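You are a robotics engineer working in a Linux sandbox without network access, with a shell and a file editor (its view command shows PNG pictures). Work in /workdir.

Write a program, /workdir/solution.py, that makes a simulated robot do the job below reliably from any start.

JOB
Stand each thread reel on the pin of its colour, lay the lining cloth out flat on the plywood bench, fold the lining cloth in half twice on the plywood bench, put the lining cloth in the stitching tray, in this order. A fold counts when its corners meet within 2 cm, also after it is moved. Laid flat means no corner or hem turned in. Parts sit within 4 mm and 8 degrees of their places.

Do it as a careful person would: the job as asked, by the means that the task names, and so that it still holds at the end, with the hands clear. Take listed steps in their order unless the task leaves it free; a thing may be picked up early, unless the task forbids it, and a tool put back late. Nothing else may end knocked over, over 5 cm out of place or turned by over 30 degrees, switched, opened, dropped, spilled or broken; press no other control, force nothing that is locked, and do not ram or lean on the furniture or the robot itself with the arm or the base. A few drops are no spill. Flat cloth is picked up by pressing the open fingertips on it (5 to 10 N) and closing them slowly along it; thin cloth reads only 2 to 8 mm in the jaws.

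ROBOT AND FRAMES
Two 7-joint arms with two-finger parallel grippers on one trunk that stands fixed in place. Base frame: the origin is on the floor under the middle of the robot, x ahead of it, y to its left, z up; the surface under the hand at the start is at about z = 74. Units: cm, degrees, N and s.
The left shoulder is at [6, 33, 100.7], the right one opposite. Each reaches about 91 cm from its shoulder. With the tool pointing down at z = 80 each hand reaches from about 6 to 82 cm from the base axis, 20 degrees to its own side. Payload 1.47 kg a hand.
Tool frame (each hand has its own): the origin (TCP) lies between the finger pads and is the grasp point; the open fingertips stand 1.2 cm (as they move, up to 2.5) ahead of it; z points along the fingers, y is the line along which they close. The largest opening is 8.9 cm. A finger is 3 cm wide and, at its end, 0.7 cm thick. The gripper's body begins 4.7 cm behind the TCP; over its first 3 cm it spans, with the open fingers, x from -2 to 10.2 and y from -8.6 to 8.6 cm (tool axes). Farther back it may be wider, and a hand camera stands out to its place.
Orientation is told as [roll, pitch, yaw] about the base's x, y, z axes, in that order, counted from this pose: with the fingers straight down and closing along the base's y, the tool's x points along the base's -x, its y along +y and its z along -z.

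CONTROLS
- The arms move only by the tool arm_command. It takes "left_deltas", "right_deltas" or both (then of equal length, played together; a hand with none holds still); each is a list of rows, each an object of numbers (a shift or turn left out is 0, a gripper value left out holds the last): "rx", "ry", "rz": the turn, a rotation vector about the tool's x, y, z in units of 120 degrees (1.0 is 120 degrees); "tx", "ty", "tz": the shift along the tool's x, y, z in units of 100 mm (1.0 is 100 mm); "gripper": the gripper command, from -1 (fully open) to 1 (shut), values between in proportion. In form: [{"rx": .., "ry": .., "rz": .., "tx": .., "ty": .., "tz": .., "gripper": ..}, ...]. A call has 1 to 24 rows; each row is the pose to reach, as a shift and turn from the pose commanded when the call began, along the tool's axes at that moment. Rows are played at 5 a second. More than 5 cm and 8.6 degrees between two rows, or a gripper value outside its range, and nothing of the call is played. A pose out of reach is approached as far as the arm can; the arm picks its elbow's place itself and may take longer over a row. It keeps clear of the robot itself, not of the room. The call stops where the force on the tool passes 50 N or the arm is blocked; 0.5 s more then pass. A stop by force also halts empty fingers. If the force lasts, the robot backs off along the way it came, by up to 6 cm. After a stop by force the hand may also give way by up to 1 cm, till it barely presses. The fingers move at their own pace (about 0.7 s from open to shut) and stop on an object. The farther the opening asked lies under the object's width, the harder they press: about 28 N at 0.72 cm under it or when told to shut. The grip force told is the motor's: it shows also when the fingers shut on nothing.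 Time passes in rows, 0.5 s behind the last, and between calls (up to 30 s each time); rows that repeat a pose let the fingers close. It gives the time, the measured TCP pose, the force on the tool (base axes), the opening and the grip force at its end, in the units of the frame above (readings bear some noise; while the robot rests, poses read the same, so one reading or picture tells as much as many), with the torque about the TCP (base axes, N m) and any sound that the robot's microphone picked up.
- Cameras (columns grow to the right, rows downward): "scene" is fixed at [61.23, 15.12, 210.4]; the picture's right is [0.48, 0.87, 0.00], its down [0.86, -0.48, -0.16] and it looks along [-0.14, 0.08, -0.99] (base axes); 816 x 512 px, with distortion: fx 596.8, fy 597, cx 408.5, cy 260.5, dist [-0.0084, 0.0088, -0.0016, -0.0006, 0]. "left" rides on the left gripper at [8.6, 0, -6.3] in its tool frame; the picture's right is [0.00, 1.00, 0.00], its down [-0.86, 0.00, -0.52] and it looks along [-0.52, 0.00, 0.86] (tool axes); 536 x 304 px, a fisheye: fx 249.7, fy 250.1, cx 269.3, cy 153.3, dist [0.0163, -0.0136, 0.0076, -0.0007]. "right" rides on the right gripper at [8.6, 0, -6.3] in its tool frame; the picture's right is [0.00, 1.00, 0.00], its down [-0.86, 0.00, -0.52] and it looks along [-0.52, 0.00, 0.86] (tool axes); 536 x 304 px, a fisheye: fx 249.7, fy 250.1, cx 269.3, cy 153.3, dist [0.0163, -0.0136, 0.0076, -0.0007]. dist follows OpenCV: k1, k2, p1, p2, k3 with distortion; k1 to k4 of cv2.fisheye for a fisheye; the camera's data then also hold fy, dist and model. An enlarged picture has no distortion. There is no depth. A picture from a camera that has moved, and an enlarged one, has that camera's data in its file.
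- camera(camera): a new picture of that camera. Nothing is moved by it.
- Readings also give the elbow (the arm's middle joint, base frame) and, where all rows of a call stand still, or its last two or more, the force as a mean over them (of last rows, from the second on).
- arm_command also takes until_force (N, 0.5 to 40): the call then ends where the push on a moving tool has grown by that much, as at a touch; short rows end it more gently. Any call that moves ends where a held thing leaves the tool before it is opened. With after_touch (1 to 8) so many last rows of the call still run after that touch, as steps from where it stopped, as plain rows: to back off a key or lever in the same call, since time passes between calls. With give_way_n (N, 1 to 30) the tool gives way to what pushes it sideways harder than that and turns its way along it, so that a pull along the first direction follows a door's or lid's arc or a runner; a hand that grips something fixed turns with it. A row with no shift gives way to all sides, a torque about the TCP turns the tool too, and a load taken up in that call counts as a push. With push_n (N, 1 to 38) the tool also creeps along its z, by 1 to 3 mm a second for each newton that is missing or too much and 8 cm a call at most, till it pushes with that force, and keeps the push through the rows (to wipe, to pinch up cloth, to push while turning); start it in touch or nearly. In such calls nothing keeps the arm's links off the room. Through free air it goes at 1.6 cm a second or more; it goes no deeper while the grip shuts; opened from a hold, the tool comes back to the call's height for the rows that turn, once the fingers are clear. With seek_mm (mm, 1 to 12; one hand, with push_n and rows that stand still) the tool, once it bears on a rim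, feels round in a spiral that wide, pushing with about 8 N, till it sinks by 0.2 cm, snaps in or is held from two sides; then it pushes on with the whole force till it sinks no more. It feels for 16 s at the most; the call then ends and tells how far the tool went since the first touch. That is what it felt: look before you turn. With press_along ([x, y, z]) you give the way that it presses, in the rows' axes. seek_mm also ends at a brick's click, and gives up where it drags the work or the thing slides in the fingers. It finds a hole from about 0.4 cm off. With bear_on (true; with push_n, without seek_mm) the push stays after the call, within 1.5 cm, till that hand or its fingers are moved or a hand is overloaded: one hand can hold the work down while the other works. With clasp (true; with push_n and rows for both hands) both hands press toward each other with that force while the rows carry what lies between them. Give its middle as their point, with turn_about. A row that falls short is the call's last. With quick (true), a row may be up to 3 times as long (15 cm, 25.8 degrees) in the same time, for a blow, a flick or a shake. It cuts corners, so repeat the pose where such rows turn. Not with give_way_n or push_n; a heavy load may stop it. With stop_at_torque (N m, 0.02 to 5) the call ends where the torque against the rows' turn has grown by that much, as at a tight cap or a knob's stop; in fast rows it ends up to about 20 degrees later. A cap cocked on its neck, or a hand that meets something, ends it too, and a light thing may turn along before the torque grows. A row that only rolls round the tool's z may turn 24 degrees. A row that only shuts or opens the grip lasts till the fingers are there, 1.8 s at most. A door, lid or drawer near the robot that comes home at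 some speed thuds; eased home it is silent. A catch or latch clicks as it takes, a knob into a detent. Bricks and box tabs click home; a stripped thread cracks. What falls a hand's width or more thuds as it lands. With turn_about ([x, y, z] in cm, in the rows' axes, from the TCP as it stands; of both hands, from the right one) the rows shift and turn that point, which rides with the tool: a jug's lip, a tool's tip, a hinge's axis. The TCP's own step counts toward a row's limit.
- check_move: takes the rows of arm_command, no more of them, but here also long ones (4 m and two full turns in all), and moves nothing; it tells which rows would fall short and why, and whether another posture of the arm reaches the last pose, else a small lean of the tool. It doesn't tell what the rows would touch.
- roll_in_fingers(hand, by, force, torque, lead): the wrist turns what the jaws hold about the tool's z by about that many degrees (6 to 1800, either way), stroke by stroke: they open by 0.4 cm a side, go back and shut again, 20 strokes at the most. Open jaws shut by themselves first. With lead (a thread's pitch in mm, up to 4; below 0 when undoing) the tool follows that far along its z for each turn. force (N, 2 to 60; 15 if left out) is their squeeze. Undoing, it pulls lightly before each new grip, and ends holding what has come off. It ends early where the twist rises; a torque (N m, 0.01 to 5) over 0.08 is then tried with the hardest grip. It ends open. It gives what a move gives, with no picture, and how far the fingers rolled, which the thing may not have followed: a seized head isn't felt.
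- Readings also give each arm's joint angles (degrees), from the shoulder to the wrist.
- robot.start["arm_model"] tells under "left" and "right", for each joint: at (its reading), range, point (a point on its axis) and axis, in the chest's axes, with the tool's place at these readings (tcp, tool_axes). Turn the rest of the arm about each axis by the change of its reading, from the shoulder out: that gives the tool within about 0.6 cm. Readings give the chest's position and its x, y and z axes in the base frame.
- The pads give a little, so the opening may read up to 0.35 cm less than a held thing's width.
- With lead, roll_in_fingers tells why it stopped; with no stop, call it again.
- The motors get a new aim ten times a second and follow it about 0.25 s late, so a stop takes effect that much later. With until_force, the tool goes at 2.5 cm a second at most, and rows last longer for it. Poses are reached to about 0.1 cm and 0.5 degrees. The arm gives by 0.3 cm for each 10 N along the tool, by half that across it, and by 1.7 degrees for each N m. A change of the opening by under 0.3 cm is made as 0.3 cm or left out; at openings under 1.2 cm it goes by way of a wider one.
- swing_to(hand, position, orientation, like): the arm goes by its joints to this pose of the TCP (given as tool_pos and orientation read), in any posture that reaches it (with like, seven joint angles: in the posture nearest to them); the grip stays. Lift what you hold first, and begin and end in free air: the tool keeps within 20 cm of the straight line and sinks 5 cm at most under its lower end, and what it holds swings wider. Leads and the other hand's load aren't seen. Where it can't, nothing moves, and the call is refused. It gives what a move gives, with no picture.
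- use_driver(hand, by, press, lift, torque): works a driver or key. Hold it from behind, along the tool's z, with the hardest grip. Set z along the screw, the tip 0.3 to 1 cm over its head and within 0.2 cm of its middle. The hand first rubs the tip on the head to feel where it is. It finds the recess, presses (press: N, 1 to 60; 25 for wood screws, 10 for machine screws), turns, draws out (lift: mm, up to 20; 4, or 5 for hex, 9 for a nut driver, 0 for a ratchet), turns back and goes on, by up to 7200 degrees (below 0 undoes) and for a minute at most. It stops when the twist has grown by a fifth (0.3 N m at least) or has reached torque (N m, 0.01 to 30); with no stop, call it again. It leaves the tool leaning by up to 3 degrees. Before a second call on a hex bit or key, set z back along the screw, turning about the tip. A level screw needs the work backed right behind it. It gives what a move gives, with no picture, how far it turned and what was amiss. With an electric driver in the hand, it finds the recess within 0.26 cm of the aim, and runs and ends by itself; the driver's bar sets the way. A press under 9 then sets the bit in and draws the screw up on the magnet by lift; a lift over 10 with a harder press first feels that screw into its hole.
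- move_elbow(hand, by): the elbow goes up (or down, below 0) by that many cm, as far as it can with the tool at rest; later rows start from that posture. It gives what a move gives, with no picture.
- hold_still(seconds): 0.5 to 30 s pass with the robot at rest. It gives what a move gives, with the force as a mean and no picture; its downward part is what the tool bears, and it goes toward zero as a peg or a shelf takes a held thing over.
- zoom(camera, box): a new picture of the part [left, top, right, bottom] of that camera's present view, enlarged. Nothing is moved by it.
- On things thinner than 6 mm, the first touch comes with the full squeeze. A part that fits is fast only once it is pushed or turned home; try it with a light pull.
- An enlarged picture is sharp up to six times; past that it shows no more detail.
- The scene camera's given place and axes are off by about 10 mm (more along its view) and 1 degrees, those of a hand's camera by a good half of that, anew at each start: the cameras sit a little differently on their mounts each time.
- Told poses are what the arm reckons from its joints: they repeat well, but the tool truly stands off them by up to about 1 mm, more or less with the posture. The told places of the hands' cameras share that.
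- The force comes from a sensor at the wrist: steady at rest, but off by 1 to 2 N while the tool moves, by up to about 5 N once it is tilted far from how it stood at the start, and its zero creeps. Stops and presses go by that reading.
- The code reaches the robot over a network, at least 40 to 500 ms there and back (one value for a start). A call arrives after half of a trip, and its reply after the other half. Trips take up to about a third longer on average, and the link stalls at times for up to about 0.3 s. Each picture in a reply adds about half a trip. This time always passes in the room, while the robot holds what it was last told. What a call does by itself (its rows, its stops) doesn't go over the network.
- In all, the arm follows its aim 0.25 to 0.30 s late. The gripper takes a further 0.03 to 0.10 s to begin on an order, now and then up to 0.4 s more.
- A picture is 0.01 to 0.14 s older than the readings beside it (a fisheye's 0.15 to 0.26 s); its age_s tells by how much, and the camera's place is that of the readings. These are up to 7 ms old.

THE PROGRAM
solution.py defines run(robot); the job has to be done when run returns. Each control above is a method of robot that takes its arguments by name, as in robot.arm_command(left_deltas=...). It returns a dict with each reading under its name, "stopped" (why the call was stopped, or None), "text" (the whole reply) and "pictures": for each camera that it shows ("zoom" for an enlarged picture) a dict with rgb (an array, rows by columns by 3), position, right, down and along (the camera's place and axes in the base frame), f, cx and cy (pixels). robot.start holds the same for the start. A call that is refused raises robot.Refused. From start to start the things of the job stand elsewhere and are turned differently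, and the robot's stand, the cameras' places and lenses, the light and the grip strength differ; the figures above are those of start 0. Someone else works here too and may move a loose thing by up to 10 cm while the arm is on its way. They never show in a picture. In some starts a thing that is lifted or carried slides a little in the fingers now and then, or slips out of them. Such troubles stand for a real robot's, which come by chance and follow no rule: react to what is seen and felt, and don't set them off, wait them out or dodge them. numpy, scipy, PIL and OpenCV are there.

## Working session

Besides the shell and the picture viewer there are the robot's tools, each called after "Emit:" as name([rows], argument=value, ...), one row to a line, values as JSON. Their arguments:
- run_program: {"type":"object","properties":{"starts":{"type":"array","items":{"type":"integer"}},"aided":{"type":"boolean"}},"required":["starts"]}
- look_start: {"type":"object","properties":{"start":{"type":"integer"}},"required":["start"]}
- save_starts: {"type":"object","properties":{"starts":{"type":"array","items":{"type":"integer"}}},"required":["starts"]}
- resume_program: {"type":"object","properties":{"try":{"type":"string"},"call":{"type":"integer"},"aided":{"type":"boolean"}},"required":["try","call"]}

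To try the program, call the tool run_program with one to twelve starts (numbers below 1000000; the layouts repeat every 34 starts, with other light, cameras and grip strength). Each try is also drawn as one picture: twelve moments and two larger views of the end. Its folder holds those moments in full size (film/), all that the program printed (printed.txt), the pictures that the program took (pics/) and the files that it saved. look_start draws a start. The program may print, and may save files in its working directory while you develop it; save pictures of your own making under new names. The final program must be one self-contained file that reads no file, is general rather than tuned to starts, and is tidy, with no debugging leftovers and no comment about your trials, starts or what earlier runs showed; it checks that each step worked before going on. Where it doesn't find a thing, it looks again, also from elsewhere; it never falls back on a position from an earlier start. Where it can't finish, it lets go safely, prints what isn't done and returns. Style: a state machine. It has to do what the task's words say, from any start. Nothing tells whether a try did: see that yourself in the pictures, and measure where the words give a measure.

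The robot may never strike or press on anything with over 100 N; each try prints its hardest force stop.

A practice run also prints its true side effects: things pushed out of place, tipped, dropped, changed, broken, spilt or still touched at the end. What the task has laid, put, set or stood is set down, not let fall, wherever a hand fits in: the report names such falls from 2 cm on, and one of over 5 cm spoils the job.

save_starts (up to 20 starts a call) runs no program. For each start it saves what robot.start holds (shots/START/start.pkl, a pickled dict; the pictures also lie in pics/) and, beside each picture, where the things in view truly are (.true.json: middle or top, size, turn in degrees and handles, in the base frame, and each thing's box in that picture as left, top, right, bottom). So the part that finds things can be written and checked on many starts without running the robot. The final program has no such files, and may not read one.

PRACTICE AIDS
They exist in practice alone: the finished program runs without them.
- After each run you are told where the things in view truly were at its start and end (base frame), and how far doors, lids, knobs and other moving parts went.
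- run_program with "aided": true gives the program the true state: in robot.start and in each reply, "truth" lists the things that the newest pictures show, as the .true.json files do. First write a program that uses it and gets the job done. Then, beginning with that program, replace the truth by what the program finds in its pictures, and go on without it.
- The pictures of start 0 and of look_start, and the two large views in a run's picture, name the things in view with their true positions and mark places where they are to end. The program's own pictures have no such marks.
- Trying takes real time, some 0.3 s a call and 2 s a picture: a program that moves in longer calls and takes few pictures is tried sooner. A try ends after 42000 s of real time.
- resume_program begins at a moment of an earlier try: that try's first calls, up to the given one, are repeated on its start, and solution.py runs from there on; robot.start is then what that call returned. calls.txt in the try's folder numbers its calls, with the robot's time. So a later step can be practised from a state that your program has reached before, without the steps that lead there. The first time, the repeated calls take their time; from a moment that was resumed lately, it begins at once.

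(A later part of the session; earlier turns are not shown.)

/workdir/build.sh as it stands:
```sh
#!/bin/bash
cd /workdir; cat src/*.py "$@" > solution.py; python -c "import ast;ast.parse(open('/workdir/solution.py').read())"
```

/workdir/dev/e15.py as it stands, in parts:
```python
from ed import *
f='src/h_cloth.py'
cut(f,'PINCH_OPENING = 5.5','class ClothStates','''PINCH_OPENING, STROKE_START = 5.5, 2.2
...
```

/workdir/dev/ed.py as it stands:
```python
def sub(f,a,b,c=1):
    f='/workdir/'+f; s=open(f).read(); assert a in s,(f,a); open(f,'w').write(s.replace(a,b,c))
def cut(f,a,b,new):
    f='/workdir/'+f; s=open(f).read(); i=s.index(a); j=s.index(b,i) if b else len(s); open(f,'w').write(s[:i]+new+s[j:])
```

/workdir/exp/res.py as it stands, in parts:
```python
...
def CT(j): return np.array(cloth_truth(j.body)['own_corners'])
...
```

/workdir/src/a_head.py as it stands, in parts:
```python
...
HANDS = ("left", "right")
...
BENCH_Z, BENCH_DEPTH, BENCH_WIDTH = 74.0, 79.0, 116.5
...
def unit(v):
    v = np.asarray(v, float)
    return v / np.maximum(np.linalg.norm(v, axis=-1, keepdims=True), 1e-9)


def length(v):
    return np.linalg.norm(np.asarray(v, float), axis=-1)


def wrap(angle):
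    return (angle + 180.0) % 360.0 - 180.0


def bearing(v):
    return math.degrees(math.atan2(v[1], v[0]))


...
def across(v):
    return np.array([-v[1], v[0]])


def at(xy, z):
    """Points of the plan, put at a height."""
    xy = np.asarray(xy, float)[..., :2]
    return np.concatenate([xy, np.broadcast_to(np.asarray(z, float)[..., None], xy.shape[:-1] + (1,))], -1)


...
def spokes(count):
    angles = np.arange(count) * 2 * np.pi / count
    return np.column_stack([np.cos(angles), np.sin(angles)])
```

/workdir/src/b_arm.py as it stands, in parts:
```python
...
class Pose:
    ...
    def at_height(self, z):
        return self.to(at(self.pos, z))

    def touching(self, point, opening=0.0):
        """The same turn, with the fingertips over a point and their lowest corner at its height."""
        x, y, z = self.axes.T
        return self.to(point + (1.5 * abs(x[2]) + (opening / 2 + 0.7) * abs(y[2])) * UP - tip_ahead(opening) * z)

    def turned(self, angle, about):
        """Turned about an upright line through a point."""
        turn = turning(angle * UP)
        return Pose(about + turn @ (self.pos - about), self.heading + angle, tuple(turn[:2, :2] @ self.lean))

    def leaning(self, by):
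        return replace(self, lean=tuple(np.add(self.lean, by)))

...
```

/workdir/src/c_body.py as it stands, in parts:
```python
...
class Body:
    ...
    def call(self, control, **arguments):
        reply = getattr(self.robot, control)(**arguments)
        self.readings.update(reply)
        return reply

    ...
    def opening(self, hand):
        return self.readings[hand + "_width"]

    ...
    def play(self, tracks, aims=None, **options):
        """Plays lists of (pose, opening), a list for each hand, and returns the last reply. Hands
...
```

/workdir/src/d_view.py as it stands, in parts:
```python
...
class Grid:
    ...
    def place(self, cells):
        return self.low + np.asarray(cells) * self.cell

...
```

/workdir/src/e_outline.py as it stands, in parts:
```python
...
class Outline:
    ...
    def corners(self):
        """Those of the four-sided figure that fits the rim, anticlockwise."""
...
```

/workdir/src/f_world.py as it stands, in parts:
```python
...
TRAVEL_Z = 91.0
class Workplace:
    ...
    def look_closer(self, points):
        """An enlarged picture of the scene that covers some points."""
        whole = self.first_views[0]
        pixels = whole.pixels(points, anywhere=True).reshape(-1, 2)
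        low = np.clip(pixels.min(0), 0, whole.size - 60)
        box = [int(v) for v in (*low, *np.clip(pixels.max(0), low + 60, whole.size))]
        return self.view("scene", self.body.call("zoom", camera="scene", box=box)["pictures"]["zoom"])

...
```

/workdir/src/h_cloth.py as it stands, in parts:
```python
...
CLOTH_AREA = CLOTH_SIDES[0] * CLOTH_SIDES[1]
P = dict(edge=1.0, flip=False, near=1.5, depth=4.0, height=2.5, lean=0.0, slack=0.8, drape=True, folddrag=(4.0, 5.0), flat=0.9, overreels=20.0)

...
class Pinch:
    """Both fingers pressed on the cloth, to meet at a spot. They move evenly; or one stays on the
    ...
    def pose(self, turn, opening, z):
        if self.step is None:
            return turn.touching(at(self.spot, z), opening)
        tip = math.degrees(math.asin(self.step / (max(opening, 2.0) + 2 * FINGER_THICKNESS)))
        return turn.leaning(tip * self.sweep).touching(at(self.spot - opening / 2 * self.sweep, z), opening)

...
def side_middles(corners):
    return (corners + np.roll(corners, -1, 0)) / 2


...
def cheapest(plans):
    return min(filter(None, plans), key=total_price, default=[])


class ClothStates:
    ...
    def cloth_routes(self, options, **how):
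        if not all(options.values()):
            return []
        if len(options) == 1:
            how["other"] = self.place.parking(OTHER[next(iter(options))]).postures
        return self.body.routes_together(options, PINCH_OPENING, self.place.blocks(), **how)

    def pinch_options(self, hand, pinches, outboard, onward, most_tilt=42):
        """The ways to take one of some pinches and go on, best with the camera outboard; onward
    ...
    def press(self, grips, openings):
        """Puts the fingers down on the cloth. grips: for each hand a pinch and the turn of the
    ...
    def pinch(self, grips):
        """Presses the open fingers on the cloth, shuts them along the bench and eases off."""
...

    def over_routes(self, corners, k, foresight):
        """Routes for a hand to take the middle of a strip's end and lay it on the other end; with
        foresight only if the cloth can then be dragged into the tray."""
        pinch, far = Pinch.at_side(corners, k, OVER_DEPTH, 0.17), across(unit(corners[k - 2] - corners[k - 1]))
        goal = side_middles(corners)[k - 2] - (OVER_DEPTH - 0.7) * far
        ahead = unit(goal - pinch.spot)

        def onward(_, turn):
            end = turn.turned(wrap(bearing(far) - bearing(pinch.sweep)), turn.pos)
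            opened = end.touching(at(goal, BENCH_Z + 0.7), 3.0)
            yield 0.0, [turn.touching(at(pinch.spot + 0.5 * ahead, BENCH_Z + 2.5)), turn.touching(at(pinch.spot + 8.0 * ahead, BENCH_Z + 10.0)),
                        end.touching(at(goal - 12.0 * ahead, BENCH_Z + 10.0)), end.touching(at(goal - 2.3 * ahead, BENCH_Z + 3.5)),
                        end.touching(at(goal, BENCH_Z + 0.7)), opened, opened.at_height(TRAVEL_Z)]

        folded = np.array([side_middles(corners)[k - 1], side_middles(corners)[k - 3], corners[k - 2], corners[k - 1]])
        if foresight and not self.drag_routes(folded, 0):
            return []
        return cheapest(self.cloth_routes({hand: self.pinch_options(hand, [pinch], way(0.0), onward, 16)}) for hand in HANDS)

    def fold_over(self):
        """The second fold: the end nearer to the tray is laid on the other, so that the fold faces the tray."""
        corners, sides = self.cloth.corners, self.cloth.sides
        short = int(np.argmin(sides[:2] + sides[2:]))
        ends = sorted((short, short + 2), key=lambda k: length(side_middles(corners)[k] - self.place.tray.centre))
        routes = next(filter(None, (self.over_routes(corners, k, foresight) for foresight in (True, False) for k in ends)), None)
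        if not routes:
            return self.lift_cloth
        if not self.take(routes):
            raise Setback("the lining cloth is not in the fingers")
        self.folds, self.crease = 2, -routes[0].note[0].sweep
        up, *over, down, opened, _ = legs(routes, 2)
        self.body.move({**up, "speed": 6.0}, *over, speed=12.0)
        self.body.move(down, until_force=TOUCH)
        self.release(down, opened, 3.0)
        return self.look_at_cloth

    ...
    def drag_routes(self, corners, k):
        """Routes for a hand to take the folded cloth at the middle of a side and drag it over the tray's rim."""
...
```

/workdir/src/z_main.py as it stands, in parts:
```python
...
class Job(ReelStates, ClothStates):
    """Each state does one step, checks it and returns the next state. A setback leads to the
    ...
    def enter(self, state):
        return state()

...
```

```bash
cd /workdir; for s in 54 93 65; do echo == $s; awk '/^STATE fold_over/{f=1} /^STATE look/{f=0} f' runs/035_start$s/log.txt | grep -v "^        " | cut -c1-210 | head -22; done; cat dev/mkres.py; cat exp/res.py | head -40; ls exp
```

```text
== 54
STATE fold_over
  #215 [486.2s real 1152 cpu 23] swing  L [47.92 -7.29 90.99] h0 l[-0.  1.] w3.46 F[ 0.6 -0.4  0.6] T[ 0.07 -0.09  0.01] dq 72 off 1.3
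  #216 [487.3s real 1153 cpu 23] arm_c  L [47.96 -7.16 83.26] h1 l[0. 1.] w5.82 F[ 0.6 -0.4  0. ] T[ 0.08 -0.09  0.  ]
      C 37.4,29.1,74.1 37.1,-8.7,74.1 37.2,-8.8,74.1 37.3,28.9,74.1 0.51 74.5
  #217 [490.1s real 1155 cpu 23] arm_c {'until_force': 15.0} L [48.04 -7.25 77.92] h0 l[0. 1.] w5.82 F[ 0.6 -0.5  0.5] T[ 0.08 -0.08  0.  ]
      C 37.4,29.1,74.1 37.1,-8.7,74.1 37.2,-8.8,74.1 37.3,28.9,74.1 0.51 74.5
  #218 [491.3s real 1157 cpu 23] arm_c  L [47.85 -7.31 76.22] h0 l[-0.  1.] w5.82 F[ 0.6 -0.6  0.6] T[ 0.09 -0.08  0.  ]
      C 37.4,29.1,74.1 37.1,-8.7,74.1 37.2,-8.8,74.1 37.3,28.9,74.1 0.51 74.5
  #219 [495.4s real 1180 cpu 23] arm_c  L [47.84 -4.46 76.68] h0 l[-0.  3.] w0.19 F[ 0.6 -0.7  0.9] T[ 0.09 -0.06  0.  ]
      C 37.3,28.4,74.1 41.0,-8.6,74.4 40.5,-8.7,74.1 37.2,28.1,74.1 0.49 76.9
  PINCH left spot [47.94 -4.27] in 90 ridge False open 5.9 F 20.0 h0 lean [0. 0.] -> w 0.19
  #220 [499.3s real 1206 cpu 23] arm_c  L [48.07 22.92 80.02] h-1 l[-0.  0.] w0.19 F[ 0.4 -0.7  0.3] T[ 0.1  -0.04  0.01]
      C 37.3,28.4,74.1 44.9,16.4,77.0 42.7,17.3,77.5 37.2,28.1,74.1 0.26 79.8
  #221 [501.3s real 1225 cpu 23] arm_c {'until_force': 15.0} L [48.01 25.18 77.07] h-1 l[ 0. -0.] w0.19 F[0.5 0.  1.8] T[ 0.09 -0.03 -0.01]
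      C 37.4,28.4,74.1 46.5,19.4,77.5 40.2,20.4,76.0 37.3,28.1,74.1 0.25 77.5
  #222 [503.3s real 1237 cpu 23] arm_c  L [48.06 25.15 77.17] h-1 l[ 0. -0.] w2.94 F[ 0.3 -0.5  0.5] T[ 0.09 -0.03  0.01]
      C 37.4,28.4,74.1 44.7,17.6,75.6 38.2,28.8,77.0 37.3,28.1,74.1 0.26 77.1
  #223 [505.6s real 1246 cpu 23] arm_c  L [47.96 25.21 91.01] h-1 l[ 0. -0.] w2.94 F[ 0.4 -0.6  0.3] T[ 0.08 -0.07  0.02]
      C 37.4,28.4,74.1 45.0,17.9,75.4 38.0,29.8,74.8 37.3,28.1,74.1 0.26 77.1
== 93
STATE fold_over
  #183 [409.3s real 989 cpu 18] swing  L [ 52.96 -16.41  91.07] h2 l[-0.  1.] w3.52 F[ 0.  -0.3  0. ] T[ 0.03  0.01 -0.  ] dq 98 off 1.5
  #184 [410.3s real 990 cpu 18] arm_c  L [ 53.05 -16.22  83.2 ] h1 l[-0.  1.] w5.92 F[ 0.1 -0.3  0.2] T[ 0.03 -0.01 -0.01]
      C 43.9,25.6,74.1 44.3,25.6,74.1 44.1,-17.9,74.1 44.0,-17.8,74.1 0.51 74.7
  #185 [412.9s real 992 cpu 18] arm_c {'until_force': 15.0} L [ 53.02 -16.31  77.92] h1 l[-0.  1.] w5.92 F[ 0.1 -0.3 -0.1] T[ 0.04 -0.03 -0.01]
      C 43.9,25.6,74.1 44.3,25.6,74.1 44.1,-17.9,74.1 44.0,-17.8,74.1 0.51 74.7
  #186 [414.2s real 994 cpu 18] arm_c  L [ 52.98 -16.34  76.2 ] h1 l[0. 1.] w5.92 F[-0.2  0.2  1.2] T[0.03 0.03 0.01]
      C 43.9,25.6,74.1 44.3,25.6,74.1 44.1,-17.9,74.1 44.0,-17.8,74.1 0.51 74.7
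  #187 [417.8s real 1016 cpu 18] arm_c  L [ 52.91 -13.47  76.68] h1 l[0. 3.] w0.65 F[ 0.2 -0.4  0.1] T[ 0.04 -0.02 -0.02]
      C 43.8,25.3,74.1 44.2,25.3,74.1 45.2,-17.5,74.1 45.2,-17.3,74.2 0.49 76.4
  PINCH left spot [ 52.93 -13.33] in 91 ridge False open 5.9 F 20.0 h1 lean [0. 0.] -> w 0.65
  #188 [422.2s real 1039 cpu 18] arm_c  L [52.86 19.82 79.79] h-1 l[-0. -0.] w0.65 F[ 0.1 -0.6 -0.1] T[ 0.07 -0.02 -0.01]
      C 43.8,25.2,74.1 44.2,25.3,74.1 45.5,16.4,75.7 45.8,16.1,76.0 0.27 79.3
  #189 [424.2s real 1050 cpu 18] arm_c {'until_force': 15.0} L [52.95 22.17 77.17] h-1 l[ 0. -0.] w0.68 F[-0.2 -0.8  0.4] T[ 0.03  0.02 -0.01]
      C 43.8,25.2,74.1 44.2,25.3,74.1 44.9,18.9,74.5 45.1,18.8,74.5 0.26 76.8
  #190 [426.9s real 1062 cpu 18] arm_c  L [52.96 22.08 77.15] h-1 l[-0. -0.] w3.0 F[-0.1 -0.3 -0.1] T[ 0.03  0.01 -0.01]
      C 43.8,25.2,74.1 44.2,25.3,74.1 44.7,20.8,77.2 44.2,24.6,76.9 0.26 77.3
  #191 [429.0s real 1068 cpu 18] arm_c  L [52.77 22.1  91.06] h-1 l[0. 0.] w3.0 F[ 0.1 -0.5  0. ] T[ 0.06 -0.03  0.  ]
      C 43.8,25.2,74.1 44.2,25.3,74.1 44.2,25.3,75.2 44.0,26.0,74.8 0.26 75.5
== 65
STATE fold_over
  #257 [564.8s real 1389 cpu 30] swing  L [ 50.6  -15.74  91.01] h2 l[-7.  1.] w3.47 F[ 0.1  0.1 -0.3] T[0. 0. 0.] dq 104 off 0.6
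  #258 [565.8s real 1390 cpu 30] arm_c  L [ 50.67 -15.73  83.29] h2 l[-7.  1.] w5.89 F[ 0.  -0.2  0.1] T[ 0.03  0.01 -0.  ]
      C 41.9,25.8,74.2 41.4,26.1,74.1 41.4,-17.6,74.1 41.5,-17.3,74.3 0.51 75.0
  #259 [569.3s real 1392 cpu 30] arm_c {'until_force': 15.0} L [ 50.61 -15.84  78.24] h2 l[-7.  1.] w5.89 F[ 0.1  0.1 -0.2] T[ 0.01  0.   -0.  ]
      C 41.9,25.8,74.2 41.4,26.1,74.1 41.4,-17.6,74.1 41.5,-17.3,74.3 0.51 75.0
  #260 [570.5s real 1395 cpu 30] arm_c  L [ 50.61 -15.72  76.47] h2 l[-7.  1.] w5.89 F[-0.1  0.4  1.8] T[-0.05 -0.    0.02]
      C 41.9,25.8,74.2 41.4,26.1,74.1 41.4,-17.6,74.1 41.5,-17.3,74.3 0.51 75.0
  #261 [574.2s real 1415 cpu 30] arm_c  L [ 50.56 -12.86  76.86] h2 l[-7.  2.] w0.56 F[ 0.5 -1.1  2.2] T[0.02 0.03 0.01]
      C 41.9,25.4,74.2 41.4,25.7,74.1 42.7,-17.2,74.1 42.9,-17.0,74.3 0.48 76.0
  PINCH left spot [ 50.28 -12.76] in 92 ridge False open 5.9 F 20.0 h2 lean [-7. -0.] -> w 0.56
  #262 [578.6s real 1440 cpu 30] arm_c  L [50.57 20.08 80.15] h-0 l[-7.  0.] w0.56 F[ 0.   0.  -0.5] T[ 0.01 -0.   -0.01]
      C 41.9,25.4,74.2 41.4,25.7,74.1 42.8,16.8,75.5 43.0,16.4,76.5 0.26 79.3
  #263 [580.8s real 1452 cpu 30] arm_c {'until_force': 15.0} L [50.63 22.38 77.35] h-0 l[-7.  0.] w0.56 F[ 0.2 -0.5 -0.2] T[ 0.03 -0.02 -0.  ]
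      C 41.9,25.4,74.2 41.3,25.7,74.1 42.2,18.9,74.5 42.3,19.1,75.0 0.26 76.5
  #264 [582.8s real 1463 cpu 30] arm_c  L [50.66 22.38 77.3 ] h-0 l[-7.  0.] w3.01 F[ 0.1  0.  -0.3] T[ 0.01 -0.   -0.  ]
      C 41.9,25.4,74.2 41.4,25.7,74.1 41.7,22.8,77.5 41.9,24.7,77.2 0.26 77.5
  #265 [584.9s real 1470 cpu 30] arm_c  L [50.61 22.39 90.97] h-1 l[-7.  0.] w3.01 F[ 0.   0.4 -0.7] T[-0.05  0.   -0.  ]
      C 41.9,25.4,74.2 41.3,25.7,74.1 41.5,25.8,75.4 41.5,26.4,74.8 0.26 75.4
"""mkres.py run:call ... -> exp/res.py with the calibrations of those moments"""
import sys,json
M={}
for a in sys.argv[1:]:
    run,n=a.split(':'); D='/workdir/runs/'+run.replace('_','_start')
    J={j['n']:j for j in map(json.loads,open(D+'/joints.jsonl'))}
    t=[float(l.split()[1]) for l in open(D+'/calls.txt') if l.split()[0]==n][0]
    M[a]=dict(json.load(open(D+'/calib.json')),t=t-1)
open('/workdir/exp/res.py','w').write('\nMOMENTS='+repr(M)+'''
class _Proxy:
    def __init__(s,r,start): s._r,s.start=r,start
    def __getattr__(s,k): return getattr(s._r,k)
def resumed(robot):
    st=dict(robot.start); st.update(robot.hold_still(seconds=.5)); pics={}
    for c in('left','right','scene'):
        r=robot.camera(camera=c); pics[c]=r['pictures'][c]
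    st['pictures']=pics; st['truth']=r.get('truth',[])
    name=min(MOMENTS,key=lambda k:abs(MOMENTS[k]['t']+2-st['time_s'])); M=MOMENTS[name]; log('MOMENT',name,st['time_s'])
    global find_bench,_t0
    _t0=_time.time()
    fb=find_bench; find_bench=lambda v:np.array(M['corner'])
    j=Job(_Proxy(robot,st)); p=j.place; find_bench=fb
    for c,(e,w) in M['cams'].items(): p.cameras[c].error=np.array(e); p.cameras[c].wood=np.array(w,np.float32)
    p.doubt=0.; p.tray=Frame(np.array(M['tray'][:2]),M['tray'][2]); p.board=M['board'] and Frame(np.array(M['board'][:2]),M['board'][2])
    for t in truth(j.body,'stitching tray'):
        if 'centre' in t and length(np.array(t['centre'][:2])-p.tray.centre)>1.5: log('TRAY MOVED',t)
    for c,t in zip(COLOURS,truth(j.body,'thread reel')):
        if t['centre'][2]>78.5: p.seated=set(COLOURS)
        else: p.standing[c]=np.array(t['centre'])+[0,0,2.8]
    _json.dump({k:v for k,v in M.items() if k!='t'},open('calib.json','w'))
    j.begin_cloth(); _cloth[0]=1
    return name,j
def CT(j): return np.array(cloth_truth(j.body)['own_corners'])
def run(robot):
    try: experiment(*resumed(robot))
    except _Watchdog: print('WATCHDOG')
    except Exception: log('CRASH',_tb.format_exc()); print(_tb.format_exc()[-600:])
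''')

MOMENTS={'016_8:125': {'cams': {'scene': [[-0.2796653536281678, -0.02658687127817979, -0.6764875397878453, 0.1894450585404217, -1.0290486880307765, 0.48000257081216346, -0.2563107991632571], [4.949528694152832, 0.1512308120727539, -0.30390501022338867]], 'left': [[0.06349620416702023, -0.053654106237290514, -0.8593790201880466, -0.40279621572326013, 0.5722664438901938, -0.15348154361641902, -0.002598114998336093], [4.971717357635498, 0.15128827095031738, -0.28989171981811523]], 'right': [[-0.26814521600092733, -0.22744974145102353, 0.36508169249342964, 0.13696024629561573, -0.08931755433805409, 0.694525251037582, 0.01882997607215832], [5.094892978668213, 0.13657569885253906, -0.2837681770324707]]}, 'corner': [25.0, -62.5], 'tray': [59.71052815735506, -32.669211044906405, 235.34555014479113], 'board': [43.0, 35.5, 177.0], 't': 321.2}, '016_20:92': {'cams': {'scene': [[-0.023236811727710478, -0.07996223715657308, -1.6629204613720923, 0.22209022959230634, -0.5482871890023523, -0.5984822166693572, -0.5729556800929688], [4.883951187133789, 0.0854177474975586, -0.18232154846191406]], 'left': [[0.1987500933700754, 0.0040096325930694355, -0.7236542184326398, 0.12842115513445318, -0.07827795163607422, -0.09321355459583995, 0.04181134740759059], [4.981518268585205, 0.11404752731323242, -0.20763921737670898]], 'right': [[0.26827970882163904, -0.44431529881935217, 1.0091965642416048, -0.10039618791017794, 0.35587034911626564, 0.3805203570195403, 0.06316648357725921], [5.014195442199707, 0.07811784744262695, -0.17344379425048828]]}, 'corner': [25.0, -57.0], 'tray': [53.547107926789856, -31.431350240158057, 252.61096689077488], 'board': [46.5, 39.5, 168.0], 't': 242.8}, '016_13:90': {'cams': {'scene': [[0.1320132308543078, -0.06334429987592635, 1.95937457110616, -0.8466135311381464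, 0.11778282543878195, 0.05877661241214989, 0.7372074680122471], [4.831399440765381, 0.14763593673706055, -0.2809023857116699]], 'left': [[-0.13693023399914922, -0.4139355864647783, -0.512261124218714, 0.05418322063957708, 0.02745450460740089, 0.12127059745153257, 0.06375582653279967], [4.897063732147217, 0.12812089920043945, -0.2925248146057129]], 'right': [[-0.04096181007338447, -0.1972536446470772, 0.41792529025823066, -0.2121478475882709, 0.07341006899191323, 0.5005327966428282, 0.2670278585957632], [4.8330912590026855, 0.1862506866455078, -0.33190250396728516]]}, 'corner': [24.5, -52.5], 'tray': [55.99737161078846, -23.78274524354425, 275.8659115609696], 'board': [47.0, 44.0, 177.0], 't': 202.2}, '016_2:171': {'cams': {'scene': [[0.1520311219840207, 0.06643018964723105, -0.31198778659887655, -0.2712438738547094, -0.00810237792052062, 0.21502287574117365, -0.11020512259990167], [4.8683648109436035, 0.08280563354492188, -0.27593135833740234]], 'left': [[0.029320251066150858, -0.16077656904683502, 0.3600321120123858, 0.011855779276762136, -0.47872396891632213, -0.3996169493854224, -0.4908297163289173], [4.850399494171143, 0.1400461196899414, -0.32892513275146484]], 'right': [[-0.075057229202484, 0.3170968921141545, 1.8937212705412096, 0.07723336178340082, -0.29088826866236056, -0.26245544643869995, -0.01863342194541185], [4.679656505584717, 0.13146305084228516, -0.331357479095459]]}, 'corner': [25.0, -62.5], 'tray': [63.23452718519571, -34.233573929558304, 211.4187717845511], 'board': [46.0, 34.5, 171.0], 't': 425.8}, '016_22:383': {'cams': {'scene': [[-0.0874484450424824, 0.085605157115202, -1.0843353723021119, -0.4512993552480247, -0.13260699664700887, -0.05454232881112109, -0.33392322374592137], [4.9701080322265625, 0.14660358428955078, -0.2964925765991211]], 'left':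 [[0.24598715913562433, -0.29060038603891747, -0.4792105946305086, 0.5710442437283788, 0.257216018159593, 0.34745671551175566, 0.19473057228921445], [5.004499435424805, 0.10157966613769531, -0.29565000534057617]], 'right': [[-0.32725276429767103, -0.596884289614147, -0.2781871739670097, -0.3046023282406483, 0.1395623141955158, 0.16426271541923054, 0.24670763874869067], [5.028385639190674, 0.09294605255126953, -0.2791714668273926]]}, 'corner': [24.5, -62.5], 'tray': [53.73843446488857, -37.36380491782541, 291.1058802017595], 'board': [43.5, 33.0, 3.0], 't': 1058.0}, '022_20:117': {'cams': {'scene': [[-0.023236811727710478, -0.07996223715657308, -1.6629204613720923, 0.22209022959230634, -0.5482871890023523, -0.5984822166693572, -0.5729556800929688], [4.883951187133789, 0.0854177474975586, -0.18232154846191406]], 'left': [[0.1987500933700754, 0.0040096325930694355, -0.7236542184326398, 0.12842115513445318, -0.07827795163607422, -0.09321355459583995, 0.04181134740759059], [4.981518268585205, 0.11404752731323242, -0.20763921737670898]], 'right': [[0.26827970882163904, -0.44431529881935217, 1.0091965642416048, -0.10039618791017794, 0.35587034911626564, 0.3805203570195403, 0.06316648357725921], [5.014195442199707, 0.07811784744262695, -0.17344379425048828]]}, 'corner': [25.0, -57.0], 'tray': [53.547107926789856, -31.431350240158057, 252.61096689077488], 'board': [46.5, 39.5, 168.0], 't': 290.8}}
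class _Proxy:
    def __init__(s,r,start): s._r,s.start=r,start
    def __getattr__(s,k): return getattr(s._r,k)
def resumed(robot):
    st=dict(robot.start); st.update(robot.hold_still(seconds=.5)); pics={}
    for c in('left','right','scene'):
        r=robot.camera(camera=c); pics[c]=r['pictures'][c]
    st['pictures']=pics; st['truth']=r.get('truth',[])
    name=min(MOMENTS,key=lambda k:abs(MOMENTS[k]['t']+2-st['time_s'])); M=MOMENTS[name]; log('MOMENT',name,st['time_s'])
    global find_bench,_t0
    _t0=_time.time()
    fb=find_bench; find_bench=lambda v:np.array(M['corner'])
    j=Job(_Proxy(robot,st)); p=j.place; find_bench=fb
    for c,(e,w) in M['cams'].items(): p.cameras[c].error=np.array(e); p.cameras[c].wood=np.array(w,np.float32)
    p.doubt=0.; p.tray=Frame(np.array(M['tray'][:2]),M['tray'][2]); p.board=M['board'] and Frame(np.array(M['board'][:2]),M['board'][2])
    for t in truth(j.body,'stitching tray'):
        if 'centre' in t and length(np.array(t['centre'][:2])-p.tray.centre)>1.5: log('TRAY MOVED',t)
    for c,t in zip(COLOURS,truth(j.body,'thread reel')):
        if t['centre'][2]>78.5: p.seated=set(COLOURS)
        else: p.standing[c]=np.array(t['centre'])+[0,0,2.8]
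    _json.dump({k:v for k,v in M.items() if k!='t'},open('calib.json','w'))
    j.begin_cloth(); _cloth[0]=1
    return name,j
def CT(j): return np.array(cloth_truth(j.body)['own_corners'])
def run(robot):
    try: experiment(*resumed(robot))
    except _Watchdog: print('WATCHDOG')
    except Exception: log('CRASH',_tb.format_exc()); print(_tb.format_exc()[-600:])
dbg.py
e1.py
e2.py
e3.py
quick.py
reelonly.py
res.py
x1.py
x10.py
x2.py
x3.py
x4.py
x5.py
x6.py
x7.py
x8.py
x9.py
y1.py
y2.py
y3.py
y4.py
y5.py
y6.py
y7.py
y8.py
y9.py
```

```bash
cd /workdir; python dev/mkres.py 035_54:214 035_93:182 035_60:223 035_37:221
cat > exp/z1.py <<'EOF'

from PIL import Image
_shots=[]
def snap(j,hand,tag=''):
    r=j.body.call('camera',camera=hand)['pictures'][hand]['rgb']
    im=np.ascontiguousarray(r[70:304,118:418]); cv2.putText(im,tag,(4,16),0,.5,(255,255,0),1); _shots.append(im)
def snap_scene(j,tag=''):
    c=j.cloth.rim; v=j.place.look_closer(at(c[::5,None]+4*spokes(8),74.))
    im=cv2.resize(v.picture['rgb'],(300,234),interpolation=cv2.INTER_AREA); cv2.putText(im,tag,(4,16),0,.5,(255,255,0),1); _shots.append(im)
def sheet(n=4):
    s=_shots+[0*_shots[0]]*(-len(_shots)%n)
    Image.fromarray(np.vstack([np.hstack(s[k:k+n]) for k in range(0,len(s),n)])).save('sheet.png')
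def slow_pinch(self,grips):
    aims, heights = self.press(grips, {hand: pinch.opening for hand, (pinch, _) in grips.items()})
    (hand,(pinch,turn)),=grips.items()
    ops=[pinch.opening,*np.linspace(pinch.opening,0.,12),0.,0.]
    tr=[(pinch.pose(turn,o,heights[hand] if o>.3 else BENCH_Z+.2),o) for o in ops]
    for a,b in((0,2),(2,5),(5,7),(7,9),(9,11),(11,15)):
        self.body.play({hand:tr[a:b]},aims); aims={hand:tr[b-1][0]}
        snap(self,hand,f'w{self.body.opening(hand)}')
    self.holding=dict(grips)
def experiment(name,j):
    j.folds=1; j.enter(j.look_at_cloth)
    Job.pinch=slow_pinch
    rel=Job.release
    def r2(self,down,opened,opening):
        snap(self,next(iter(down)),'down'); rel(self,down,opened,opening)
    Job.release=r2
    j.enter(j.fold_over); j.enter(j.look_at_cloth); snap_scene(j); sheet()
EOF
./build.sh exp/dbg.py exp/res.py exp/z1.py
```

```text
(no output)
```

Emit:
resume_program(try="035_start54", call=214, aided=true)

```text
start 54: the program ran to its end; ended at 515 s after 31 calls; force stops 0; side effects: none; picture: runs/036_start54/film.png
truly, at the start (base frame, cm): stitching tray middle [53.5, -31.5, 76.7], turned -107.0 degrees; thread reel middle [48.2, 25.4, 76.8], turned 66.0 degrees; thread reel middle [65.4, 40.9, 76.8], turned 28.0 degrees; thread reel middle [46.1, 39.0, 77.7], turned -103.0 degrees; thread reel middle [52.1, 37.6, 77.7], turned -103.0 degrees; thread reel middle [55.7, 26.3, 76.8], turned 60.0 degrees; lining cloth middle [50.4, 6.6, 76.1], its own corners [[56.4, 12.8, 74.1], [61.0, 2.3, 74.1], [47.2, -4.9, 74.1], [38.3, 17.3, 74.1]], 28% lying open; plywood bench top [64.5, 0.7, 74.0], turned -90.0 degrees; stitching tray top [50.1, -30.4, 74.5], turned -107.0 degrees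; reel board middle [46.1, 39.0, 74.4], turned -103.0 degrees
truly, at the end (base frame, cm): stitching tray middle [53.5, -31.5, 76.7], turned -107.0 degrees; thread reel middle [55.7, 44.8, 76.8], turned 81.0 degrees; thread reel middle [65.4, 40.9, 76.8], turned 28.0 degrees; thread reel middle [46.1, 39.0, 77.7], turned -103.0 degrees; thread reel middle [52.1, 37.6, 77.7], turned -103.0 degrees; thread reel middle [51.9, 49.4, 76.8], turned 87.0 degrees; lining cloth middle [48.0, 20.8, 74.4], its own corners [[37.6, 29.0, 74.1], [44.1, 20.0, 74.3], [38.9, 32.6, 74.5], [37.5, 28.6, 74.1]], 25% lying open; plywood bench top [64.5, 0.7, 74.0], turned -90.0 degrees; stitching tray top [50.1, -30.4, 74.5], turned -107.0 degrees; reel board middle [46.1, 39.0, 74.4], turned -103.0 degrees
```

View /workdir/runs/036_start54/sheet.png

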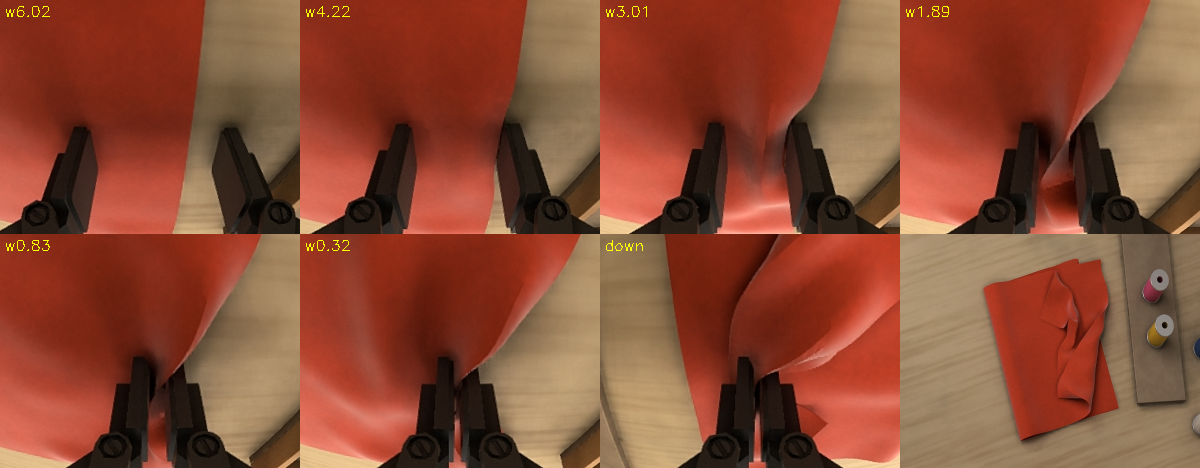

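```bash
cd /workdir; grep -v "^        " runs/036_start54/log.txt | grep -v camera | cut -c1-190 | sed -n 8,40p
```

```text
      C 37.5,29.1,74.1 37.3,-8.7,74.1 37.4,-8.8,74.1 37.4,28.7,74.1 0.51 74.5
  #5 [492.8s real 9 cpu 2] arm_c {'until_force': 15.0} L [48.04 -7.2  77.99] h0 l[-0.  1.] w5.82 F[ 0.8 -0.5  0.5] T[ 0.07 -0.11  0.01]
      C 37.5,29.1,74.1 37.3,-8.7,74.1 37.4,-8.8,74.1 37.4,28.7,74.1 0.51 74.5
  #6 [494.0s real 11 cpu 2] arm_c  L [48.21 -7.24 76.17] h0 l[0. 2.] w5.82 F[ 0.5 -0.4  0.6] T[ 0.08 -0.06  0.  ]
      C 37.5,29.1,74.1 37.3,-8.7,74.1 37.4,-8.8,74.1 37.4,28.7,74.1 0.51 74.5
  #7 [495.0s real 18 cpu 2] arm_c  L [48.31 -7.38 76.13] h0 l[-0.  2.] w6.02 F[-2.3  1.4 11.3] T[ 0.26 -0.12 -0.07]
      C 37.5,29.1,74.1 37.3,-8.7,74.1 37.4,-8.8,74.1 37.4,28.7,74.1 0.51 74.5
  #9 [496.8s real 29 cpu 2] arm_c  L [48.33 -6.83 76.41] h0 l[0. 1.] w4.22 F[ 0.  -2.3  9.2] T[ 0.   -0.13 -0.03]
      C 37.5,28.7,74.1 37.4,-9.0,74.1 37.5,-9.2,74.1 37.4,28.3,74.1 0.52 74.7
  #11 [497.9s real 35 cpu 2] arm_c  L [48.4  -6.31 76.52] h0 l[-0.  2.] w3.01 F[ 0.3 -2.6  9.2] T[ 0.09 -0.07 -0.03]
      C 37.4,28.6,74.1 39.3,-9.1,74.2 38.2,-9.5,74.1 37.3,28.2,74.1 0.51 75.6
  #13 [499.0s real 43 cpu 2] arm_c  L [48.42 -5.77 76.55] h0 l[0. 2.] w1.89 F[ 0.5 -2.3  9.6] T[ 0.14 -0.06  0.01]
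      C 37.4,28.5,74.1 40.3,-9.1,74.2 40.1,-9.4,74.1 37.3,28.0,74.1 0.5 76.5
  #15 [500.1s real 50 cpu 2] arm_c  L [48.41 -5.27 76.57] h0 l[0. 3.] w0.83 F[ 1.  -2.6  8.9] T[ 0.12 -0.03  0.01]
      C 37.4,28.4,74.1 41.2,-8.9,74.5 40.5,-9.3,74.1 37.3,28.0,74.1 0.49 76.6
  #17 [501.6s real 62 cpu 2] arm_c  L [48.16 -4.37 76.66] h0 l[-0.  3.] w0.32 F[ 0.6 -0.6  0.8] T[ 0.1  -0.07  0.  ]
      C 37.4,28.4,74.1 41.5,-8.3,74.2 40.8,-8.5,74.1 37.3,28.0,74.1 0.48 76.9
  #19 [505.5s real 89 cpu 2] arm_c  L [48.11 22.99 79.84] h-1 l[-0. -0.] w0.32 F[ 0.4 -0.4  0.6] T[ 0.06 -0.05  0.01]
      C 37.4,28.4,74.1 44.5,18.8,74.4 41.2,18.5,76.9 37.3,28.0,74.1 0.25 79.5
  #20 [507.5s real 105 cpu 3] arm_c {'until_force': 15.0} L [48.21 25.27 77.26] h-1 l[0. 0.] w0.32 F[ 0.2 -1.7  2.5] T[ 0.08 -0.09  0.  ]
      C 37.6,29.0,74.1 44.7,21.0,75.3 39.1,22.5,76.1 37.5,28.6,74.1 0.24 76.9
  #22 [510.4s real 121 cpu 3] arm_c  L [48.05 25.21 77.04] h-1 l[-0.  0.] w3.04 F[ 0.5 -0.7  0.6] T[ 0.1  -0.08 -0.  ]
      C 37.6,29.0,74.1 44.1,20.0,74.3 38.7,28.9,78.1 37.5,28.6,74.1 0.24 78.1
  #23 [512.6s real 129 cpu 3] arm_c  L [48.06 25.33 90.98] h-1 l[-0.  0.] w3.04 F[ 0.3 -0.6 -0.1] T[ 0.1  -0.04  0.01]
      C 37.6,29.0,74.1 44.1,20.0,74.3 38.9,32.6,74.5 37.5,28.6,74.1 0.25 77.2
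STATE look_at_cloth
  #24 [514.6s real 131 cpu 3] swing  L [31.95 47.98 95.01] h15 l[0. 0.] w3.04 F[ 0.6 -0.6  0.1] T[ 0.1  -0.04  0.  ] dq 48 off 0.8
  #26 zoom scene
  LOOK #26 area 397 sides [22.09 14.48 21.95 21.21] uneven 2.1 folds None stuck 1 (0.25, [[37.6, 29.0, 74.1], [44.1, 20.0, 74.3], [38.9, 32.6, 74.5], [37.5, 28.6, 74.1]])
  #27 zoom scene
```

```bash
cd /workdir; cp -r src old/src_036; cat dev/ed.py; cat dev/dry7.py; cat > /tmp/e.py <<'EOF'
from ed import *
cut('h_cloth.py','    def over_routes(self','    def fold_over(self','''    def over_routes(self, corners, k, foresight):
        """Routes for both hands to take the corners at a strip's end and lay them on those at its other
        end; with foresight only if the cloth can then be dragged into the tray."""
        along, far_along = unit(corners[k - 3] - corners[k]), unit(corners[k - 2] - corners[k - 1])
        inward, far = across(along), across(far_along)
        depth = P["odepth"]
        folded = np.array([side_middles(corners)[k - 1], side_middles(corners)[k - 3], corners[k - 2], corners[k - 1]])
        if foresight and not self.drag_routes(folded, 0):
            return []
        plans = []
        for hands in (HANDS, HANDS[::-1]):
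            options = {}
            for hand, corner, partner, side in zip(hands, corners[[k, k - 3]], corners[[k - 1, k - 2]], (1, -1)):
                pinch = Pinch(corner + side * P["oinset"] * along + depth * inward, inward, depth + 1.5, P["oforce"], P["ostep"])
                goal = partner + side * P["oinset"] * far_along - (depth - P["oahead"]) * far

                def onward(pinch, turn, goal=goal, ahead=unit(goal - pinch.spot)):
                    end = turn.turned(wrap(bearing(far) - bearing(inward)), turn.pos).leaning(-P["olean"] * far)
                    opened = end.touching(at(goal, BENCH_Z + 0.7), 3.0)
                    yield 0.0, [turn.touching(at(pinch.spot + 0.5 * ahead, BENCH_Z + 2.5)), turn.touching(at(pinch.spot + 8.0 * ahead, BENCH_Z + 10.0)),
                                end.touching(at(goal - 12.0 * ahead, BENCH_Z + 10.0)), end.touching(at(goal - 2.3 * ahead, BENCH_Z + 3.5)),
                                end.touching(at(goal, BENCH_Z + 0.7)), opened, opened.at_height(TRAVEL_Z)]

                options[hand] = self.pinch_options(hand, [pinch], -side * along, onward)
            plans.append(self.cloth_routes(options))
        return cheapest(plans)

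''')
sub('h_cloth.py','P = dict(edge=1.0,','P = dict(odepth=4.0, oinset=2.0, oforce=15.0, ostep=0.17, oahead=0.7, olean=0.0, edge=1.0,')
EOF
cd dev; PYTHONPATH=. python /tmp/e.py
```

```text
def sub(f,a,b,c=1):
    f='/workdir/'+f; s=open(f).read(); assert a in s,(f,a); open(f,'w').write(s.replace(a,b,c))
def cut(f,a,b,new):
    f='/workdir/'+f; s=open(f).read(); i=s.index(a); j=s.index(b,i) if b else len(s); open(f,'w').write(s[:i]+new+s[j:])
"""the whole cloth stage on the kinematic mock"""
from why import *
def rect(c,yaw,w,d): return G['Frame'](np.array(c),yaw).place([(0,-w/2),(d,-w/2),(d,w/2),(0,w/2)])
if __name__=='__main__':
  for n in map(int,sys.argv[1:]):
    m,j,p,C=dry_job(n,.3); C=C[:,:2]; out=[n]; t0=time.process_time(); stretchy(j); T=[0]
    def lap(): t=time.process_time(); d=t-max(T[0],t0); T[0]=t; return f'({d:.0f}s)'
    seen=[]; td=j.trail_down; j.trail_down=lambda r,s:(seen.append(r),td(r,s))
    tk=j.take; taken=[]; j.take=lambda r:(taken.append(r),tk(r))[1]
    def tr(): r=seen[-1]; return f'dir{bearing(r[0].keys[-3].tips-r[0].keys[-7].tips):.0f} run{length((r[0].keys[-3].tips-r[0].keys[-7].tips)[:2]):.0f} l{[round(length(x.keys[-3].lean)) for x in r]} from{r[0].keys[-7].tips[0]-p.corner[0]:.0f} l{[round(length(x.keys[-7].lean)) for x in r]}'
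    try:
        f=j.places_to_lay(37.1)[0]; g=j.places_to_lay(43)[0]; out.append(f'lane {f.centre.round()}/{f.yaw} free {p.bare(f.place(G["filling"]((0,-18.5),(43,18.5)))).min():.1f},{p.bare(g.place(G["filling"]((0,-21.5),(37,21.5)))).min():.1f}')
        if os.environ.get('LIFT','1')=='1':
            pass
            for ks in ((2,3),(0,1))[:int(os.environ.get('HEMS',2))]:
                j.cloth=outline(blunt(C,ks)); park(p); j.lift_cloth(); j.lay_cloth(); out.append(('near ','far ')[ks[0]==0]+tr()+lap())
        j.cloth=outline(C); park(p)
        if j.fold_hanging()!=j.look_at_cloth: raise G['Setback']('NOFOLD1')
        R=seen[-1]; out.append('f1 '+tr()+lap())
        a,b=[r.keys[-3].tips[:2] for r in R]; half=length(a-b)/2+2; back=unit((R[0].keys[-7].tips-R[0].keys[-3].tips)[:2]); hang=R[0].keys[2].tips[2]-76.5
        S=Frame((a+b)/2,bearing(back)).place([(-2.5,-half),(hang,-half),(hang,half),(-2.5,half)]); out[-1]+=f' at{S.mean(0).round()}'
        j.cloth=outline(S); park(p)
        if j.fold_over()!=j.look_at_cloth: raise G['Setback']('NOFOLD2')
        r=taken[-1][0]; out.append(f'f2 {r.hand[0]} l{length(r.keys[1].lean):.0f}'+lap())
        K=Frame(S.mean(0),bearing(-j.crease)).place([(0,-10.75),(half,-10.75),(half,10.75),(0,10.75)])
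        j.cloth=outline(K); park(p)
        if j.drag_to_tray()!=j.look_at_cloth: raise G['Setback']('NODRAG')
        r=taken[-1][0]; out.append(f'drag {r.hand[0]} l{length(r.keys[1].lean):.0f} turn{j.entries(r.note[0].spot,j.crease)[0][0]:.0f} top{max(k.tips[2] for k in r.keys[2:-1]):.0f} sw{r.keys[-1].heading-r.keys[0].heading:.0f}'+lap())
    except G['Setback'] as e: out.append(repr(e))
    print(*out,sep=' | ',flush=True)Traceback (most recent call last):
  File "/tmp/e.py", line 2, in <module>
    cut('h_cloth.py','    def over_routes(self','    def fold_over(self','''    def over_routes(self, corners, k, foresight):
    ~~~^^^^^^^^^^^^^^^^^^^^^^^^^^^^^^^^^^^^^^^^^^^^^^^^^^^^^^^^^^^^^^^^^^^^^^^^^^^^^^^^^^^^^^^^^^^^^^^^^^^^^^^^^^^^^^^^^^^^^^
            """Routes for both hands to take the corners at a strip's end and lay them on those at its other
            ^^^^^^^^^^^^^^^^^^^^^^^^^^^^^^^^^^^^^^^^^^^^^^^^^^^^^^^^^^^^^^^^^^^^^^^^^^^^^^^^^^^^^^^^^^^^^^^^
    ...<24 lines>...
    
    
    ''')
    ^^^^
  File "/workdir/dev/ed.py", line 4, in cut
    f='/workdir/'+f; s=open(f).read(); i=s.index(a); j=s.index(b,i) if b else len(s); open(f,'w').write(s[:i]+new+s[j:])
                       ~~~~^^^
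FileNotFoundError: [Errno 2] No such file or directory: '/workdir/h_cloth.py'
```

```bash
cd /workdir/dev; sed -i "s#'h_cloth.py'#'src/h_cloth.py'#g" /tmp/e.py; PYTHONPATH=. python /tmp/e.py; cd ..; grep -n "odepth" src/h_cloth.py | cut -c1-120; cat dev/why.py | head -60
```

```text
11:P = dict(odepth=4.0, oinset=2.0, oforce=15.0, ostep=0.17, oahead=0.7, olean=0.0, edge=1.0, flip=False, near=1.5, dept
449:        depth = P["odepth"]
from dry3 import *
def explain(j):
    """makes cloth_routes tell why it fails"""
    body=j.body; cr=j.cloth_routes
    def routes(options,**how):
        R=cr(options,**how); s=[]
        if not all(options.values()): print('    no grip',[h for h,o in options.items() if not o]); return R
        counts=G['leg_counts'](itertools.chain(*options.values())); ends=np.cumsum([0,*counts]); ok={}
        for h,o in options.items():
            arm=body.arm[h]; first,reached=arm.solve([x[1][0] for x in o]*3,np.repeat(G['SWIVELS'],len(o))); oo=list(itertools.compress(o*3,reached))
            if how.get('onward'): oo=o; first=np.tile(body.joints(h),(len(o),1)); reached=np.ones(len(o),bool)
            post,_=arm.follow(first[reached],[G['between'](x[1],counts) for x in oo])
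            pos=np.array([[p.pos for p in [x[1][0]]+G['between'](x[1],counts)] for x in oo])
            tcp=arm.tool(*arm.links(post.reshape(-1,7)))[0].reshape(pos.shape)
            good=(length(tcp-pos)<.3); rng=arm.in_range(post); room=body.room(h,post,5.5,j.place.blocks())
            def far(m): return np.where(m.all(1),ends[-1]+1,np.argmin(m,1))
            f=np.minimum(np.minimum(far(good),far(rng)),far(room>0)); b=f.argmax(); ok[h]=post[f>ends[-1]]
            if f[b]>ends[-1]: s.append(f'{h} ok {len(ok[h])}')
            else: i=f[b]; s.append(f'{h} fails leg {np.searchsorted(ends,i)} at {pos[b,i].round()} reach {good[b,i]:d} range {rng[b,i]:d} {post[b,i].round()} room {room[b,i]:.1f}')
        if not R and all(len(v) for v in ok.values()) and len(ok)==2:
            A=[G['apart'](body.arm['left'].balls(a,5.5),body.arm['right'].balls(b,5.5)) for a in ok['left'][:25] for b in ok['right'][:25]]
            a=max(A,key=min); s.append(f'apart {a.min():.1f} leg {np.searchsorted(ends,a.argmin())}')
        print('   ',*s,'FOUND' if R else '',sep=' | '); return R
    j.cloth_routes=routes
```

```bash
cd /workdir; cat > exp/zlib.py <<'EOF'

from PIL import Image
_shots=[]
def snap(j,hand,tag=''):
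    r=j.body.call('camera',camera=hand)['pictures'][hand]['rgb']
    im=np.ascontiguousarray(r[70:304,118:418]); cv2.putText(im,tag,(4,16),0,.5,(255,255,0),1); _shots.append(im)
def snap_scene(j,tag=''):
    c=j.cloth.rim; v=j.place.look_closer(at(c[::5,None]+4*spokes(8),74.)); r=v.picture['rgb']; s=min(300/r.shape[1],234/r.shape[0])
    im=np.zeros((234,300,3),np.uint8); r=cv2.resize(r,None,fx=s,fy=s,interpolation=cv2.INTER_AREA)[:234,:300]; im[:r.shape[0],:r.shape[1]]=r
    cv2.putText(im,tag,(4,16),0,.5,(255,255,0),1); _shots.append(im)
def sheet(n=4):
    s=_shots+[0*_shots[0]]*(-len(_shots)%n)
    Image.fromarray(np.vstack([np.hstack(s[k:k+n]) for k in range(0,len(s),n)])).save('sheet.png')
def spread_now(j):
    C=CT(j); return f'{length(C[:,None]-C).max():.1f}'
_p0=Job.pinch
def _p1(self,grips):
    _p0(self,grips)
    for h in grips: snap(self,h,f'{h} w{self.body.opening(h)}')
Job.pinch=_p1
_r0=Job.release
def _r1(self,down,opened,opening):
    for h in down: snap(self,h,'down')
    _r0(self,down,opened,opening)
Job.release=_r1
EOF
cat > exp/z2.py <<'EOF'
def experiment(name,j):
    P.update(olean=20.)
    j.folds=1; j.enter(j.look_at_cloth)
    j.enter(j.fold_over); j.enter(j.look_at_cloth); snap_scene(j,spread_now(j)); sheet(5)
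EOF
./build.sh exp/dbg.py; cd dev; LIFT=0 timeout 500 python dry7.py 20 3 25 | cut -c1-250; cd ..; ./build.sh exp/dbg.py exp/res.py exp/zlib.py exp/z2.py
```

```text
20 | lane [28.  9.]/0 free 3.0,2.0 | f1 dir0 run35 l[20, 20] from-2 l[0, 30](3s) at[49. 10.] | f2 r l16(1s) | drag r l2 turn44 top84 sw-17(1s)
3 | lane [34. 11.]/8 free 2.4,-0.7 | f1 dir8 run37 l[20, 20] from-2 l[6, 36](3s) at[44. 13.] | f2 r l7(2s) | drag r l2 turn34 top88 sw14(0s)
25 | lane [28.  3.]/0 free 7.1,4.7 | f1 dir0 run42 l[20, 20] from-2 l[18, 30](4s) at[52.  5.] | f2 r l16(2s) | drag r l2 turn45 top84 sw-10(1s)
```

Emit:
resume_program(try="035_start54", call=214, aided=true)

```text
start 54: the program ran to its end; ended at 487 s after 9 calls; force stops 0; side effects: none; picture: runs/037_start54/film.png
truly, at the start (base frame, cm): stitching tray middle [53.5, -31.5, 76.7], turned -107.0 degrees; thread reel middle [48.2, 25.4, 76.8], turned 66.0 degrees; thread reel middle [65.4, 40.9, 76.8], turned 28.0 degrees; thread reel middle [46.1, 39.0, 77.7], turned -103.0 degrees; thread reel middle [52.1, 37.6, 77.7], turned -103.0 degrees; thread reel middle [55.7, 26.3, 76.8], turned 60.0 degrees; lining cloth middle [50.4, 6.6, 76.1], its own corners [[56.4, 12.8, 74.1], [61.0, 2.3, 74.1], [47.2, -4.9, 74.1], [38.3, 17.3, 74.1]], 28% lying open; plywood bench top [64.5, 0.7, 74.0], turned -90.0 degrees; stitching tray top [50.1, -30.4, 74.5], turned -107.0 degrees; reel board middle [46.1, 39.0, 74.4], turned -103.0 degrees
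truly, at the end (base frame, cm): stitching tray middle [53.5, -31.5, 76.7], turned -107.0 degrees; thread reel middle [55.7, 44.8, 76.8], turned 81.0 degrees; thread reel middle [65.4, 40.9, 76.8], turned 28.0 degrees; thread reel middle [46.1, 39.0, 77.7], turned -103.0 degrees; thread reel middle [52.1, 37.6, 77.7], turned -103.0 degrees; thread reel middle [51.9, 49.4, 76.8], turned 87.0 degrees; lining cloth middle [47.7, 10.1, 74.1], its own corners [[37.5, 29.1, 74.1], [37.3, -8.7, 74.1], [37.4, -8.8, 74.1], [37.4, 28.7, 74.1]], 51% lying open; plywood bench top [64.5, 0.7, 74.0], turned -90.0 degrees; stitching tray top [50.1, -30.4, 74.5], turned -107.0 degrees; reel board middle [46.1, 39.0, 74.4], turned -103.0 degrees
```

```bash
cd /workdir; d=$(ls -d runs/* | tail -1); echo $d; grep -E "^      C|PINCH|LOOK|SETB|CRASH|Error" $d/log.txt | cut -c1-170 | uniq | tail -20; cp $d/sheet.png tmp/a.png
```

```text
runs/037_start54
  LOOK #2 area 825 sides [37.82 21.77 37.41 21.72] uneven 0.3 folds 1 stuck 0 (0.51, [[37.5, 29.1, 74.1], [37.3, -8.7, 74.1], [37.4, -8.8, 74.1], [37.4, 28.7, 74.1]])
  LOOK #4 area 825 sides [37.82 21.76 37.41 21.73] uneven 0.3 folds 1 stuck 0 (0.51, [[37.5, 29.1, 74.1], [37.3, -8.7, 74.1], [37.4, -8.8, 74.1], [37.4, 28.7, 74.1]])
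```

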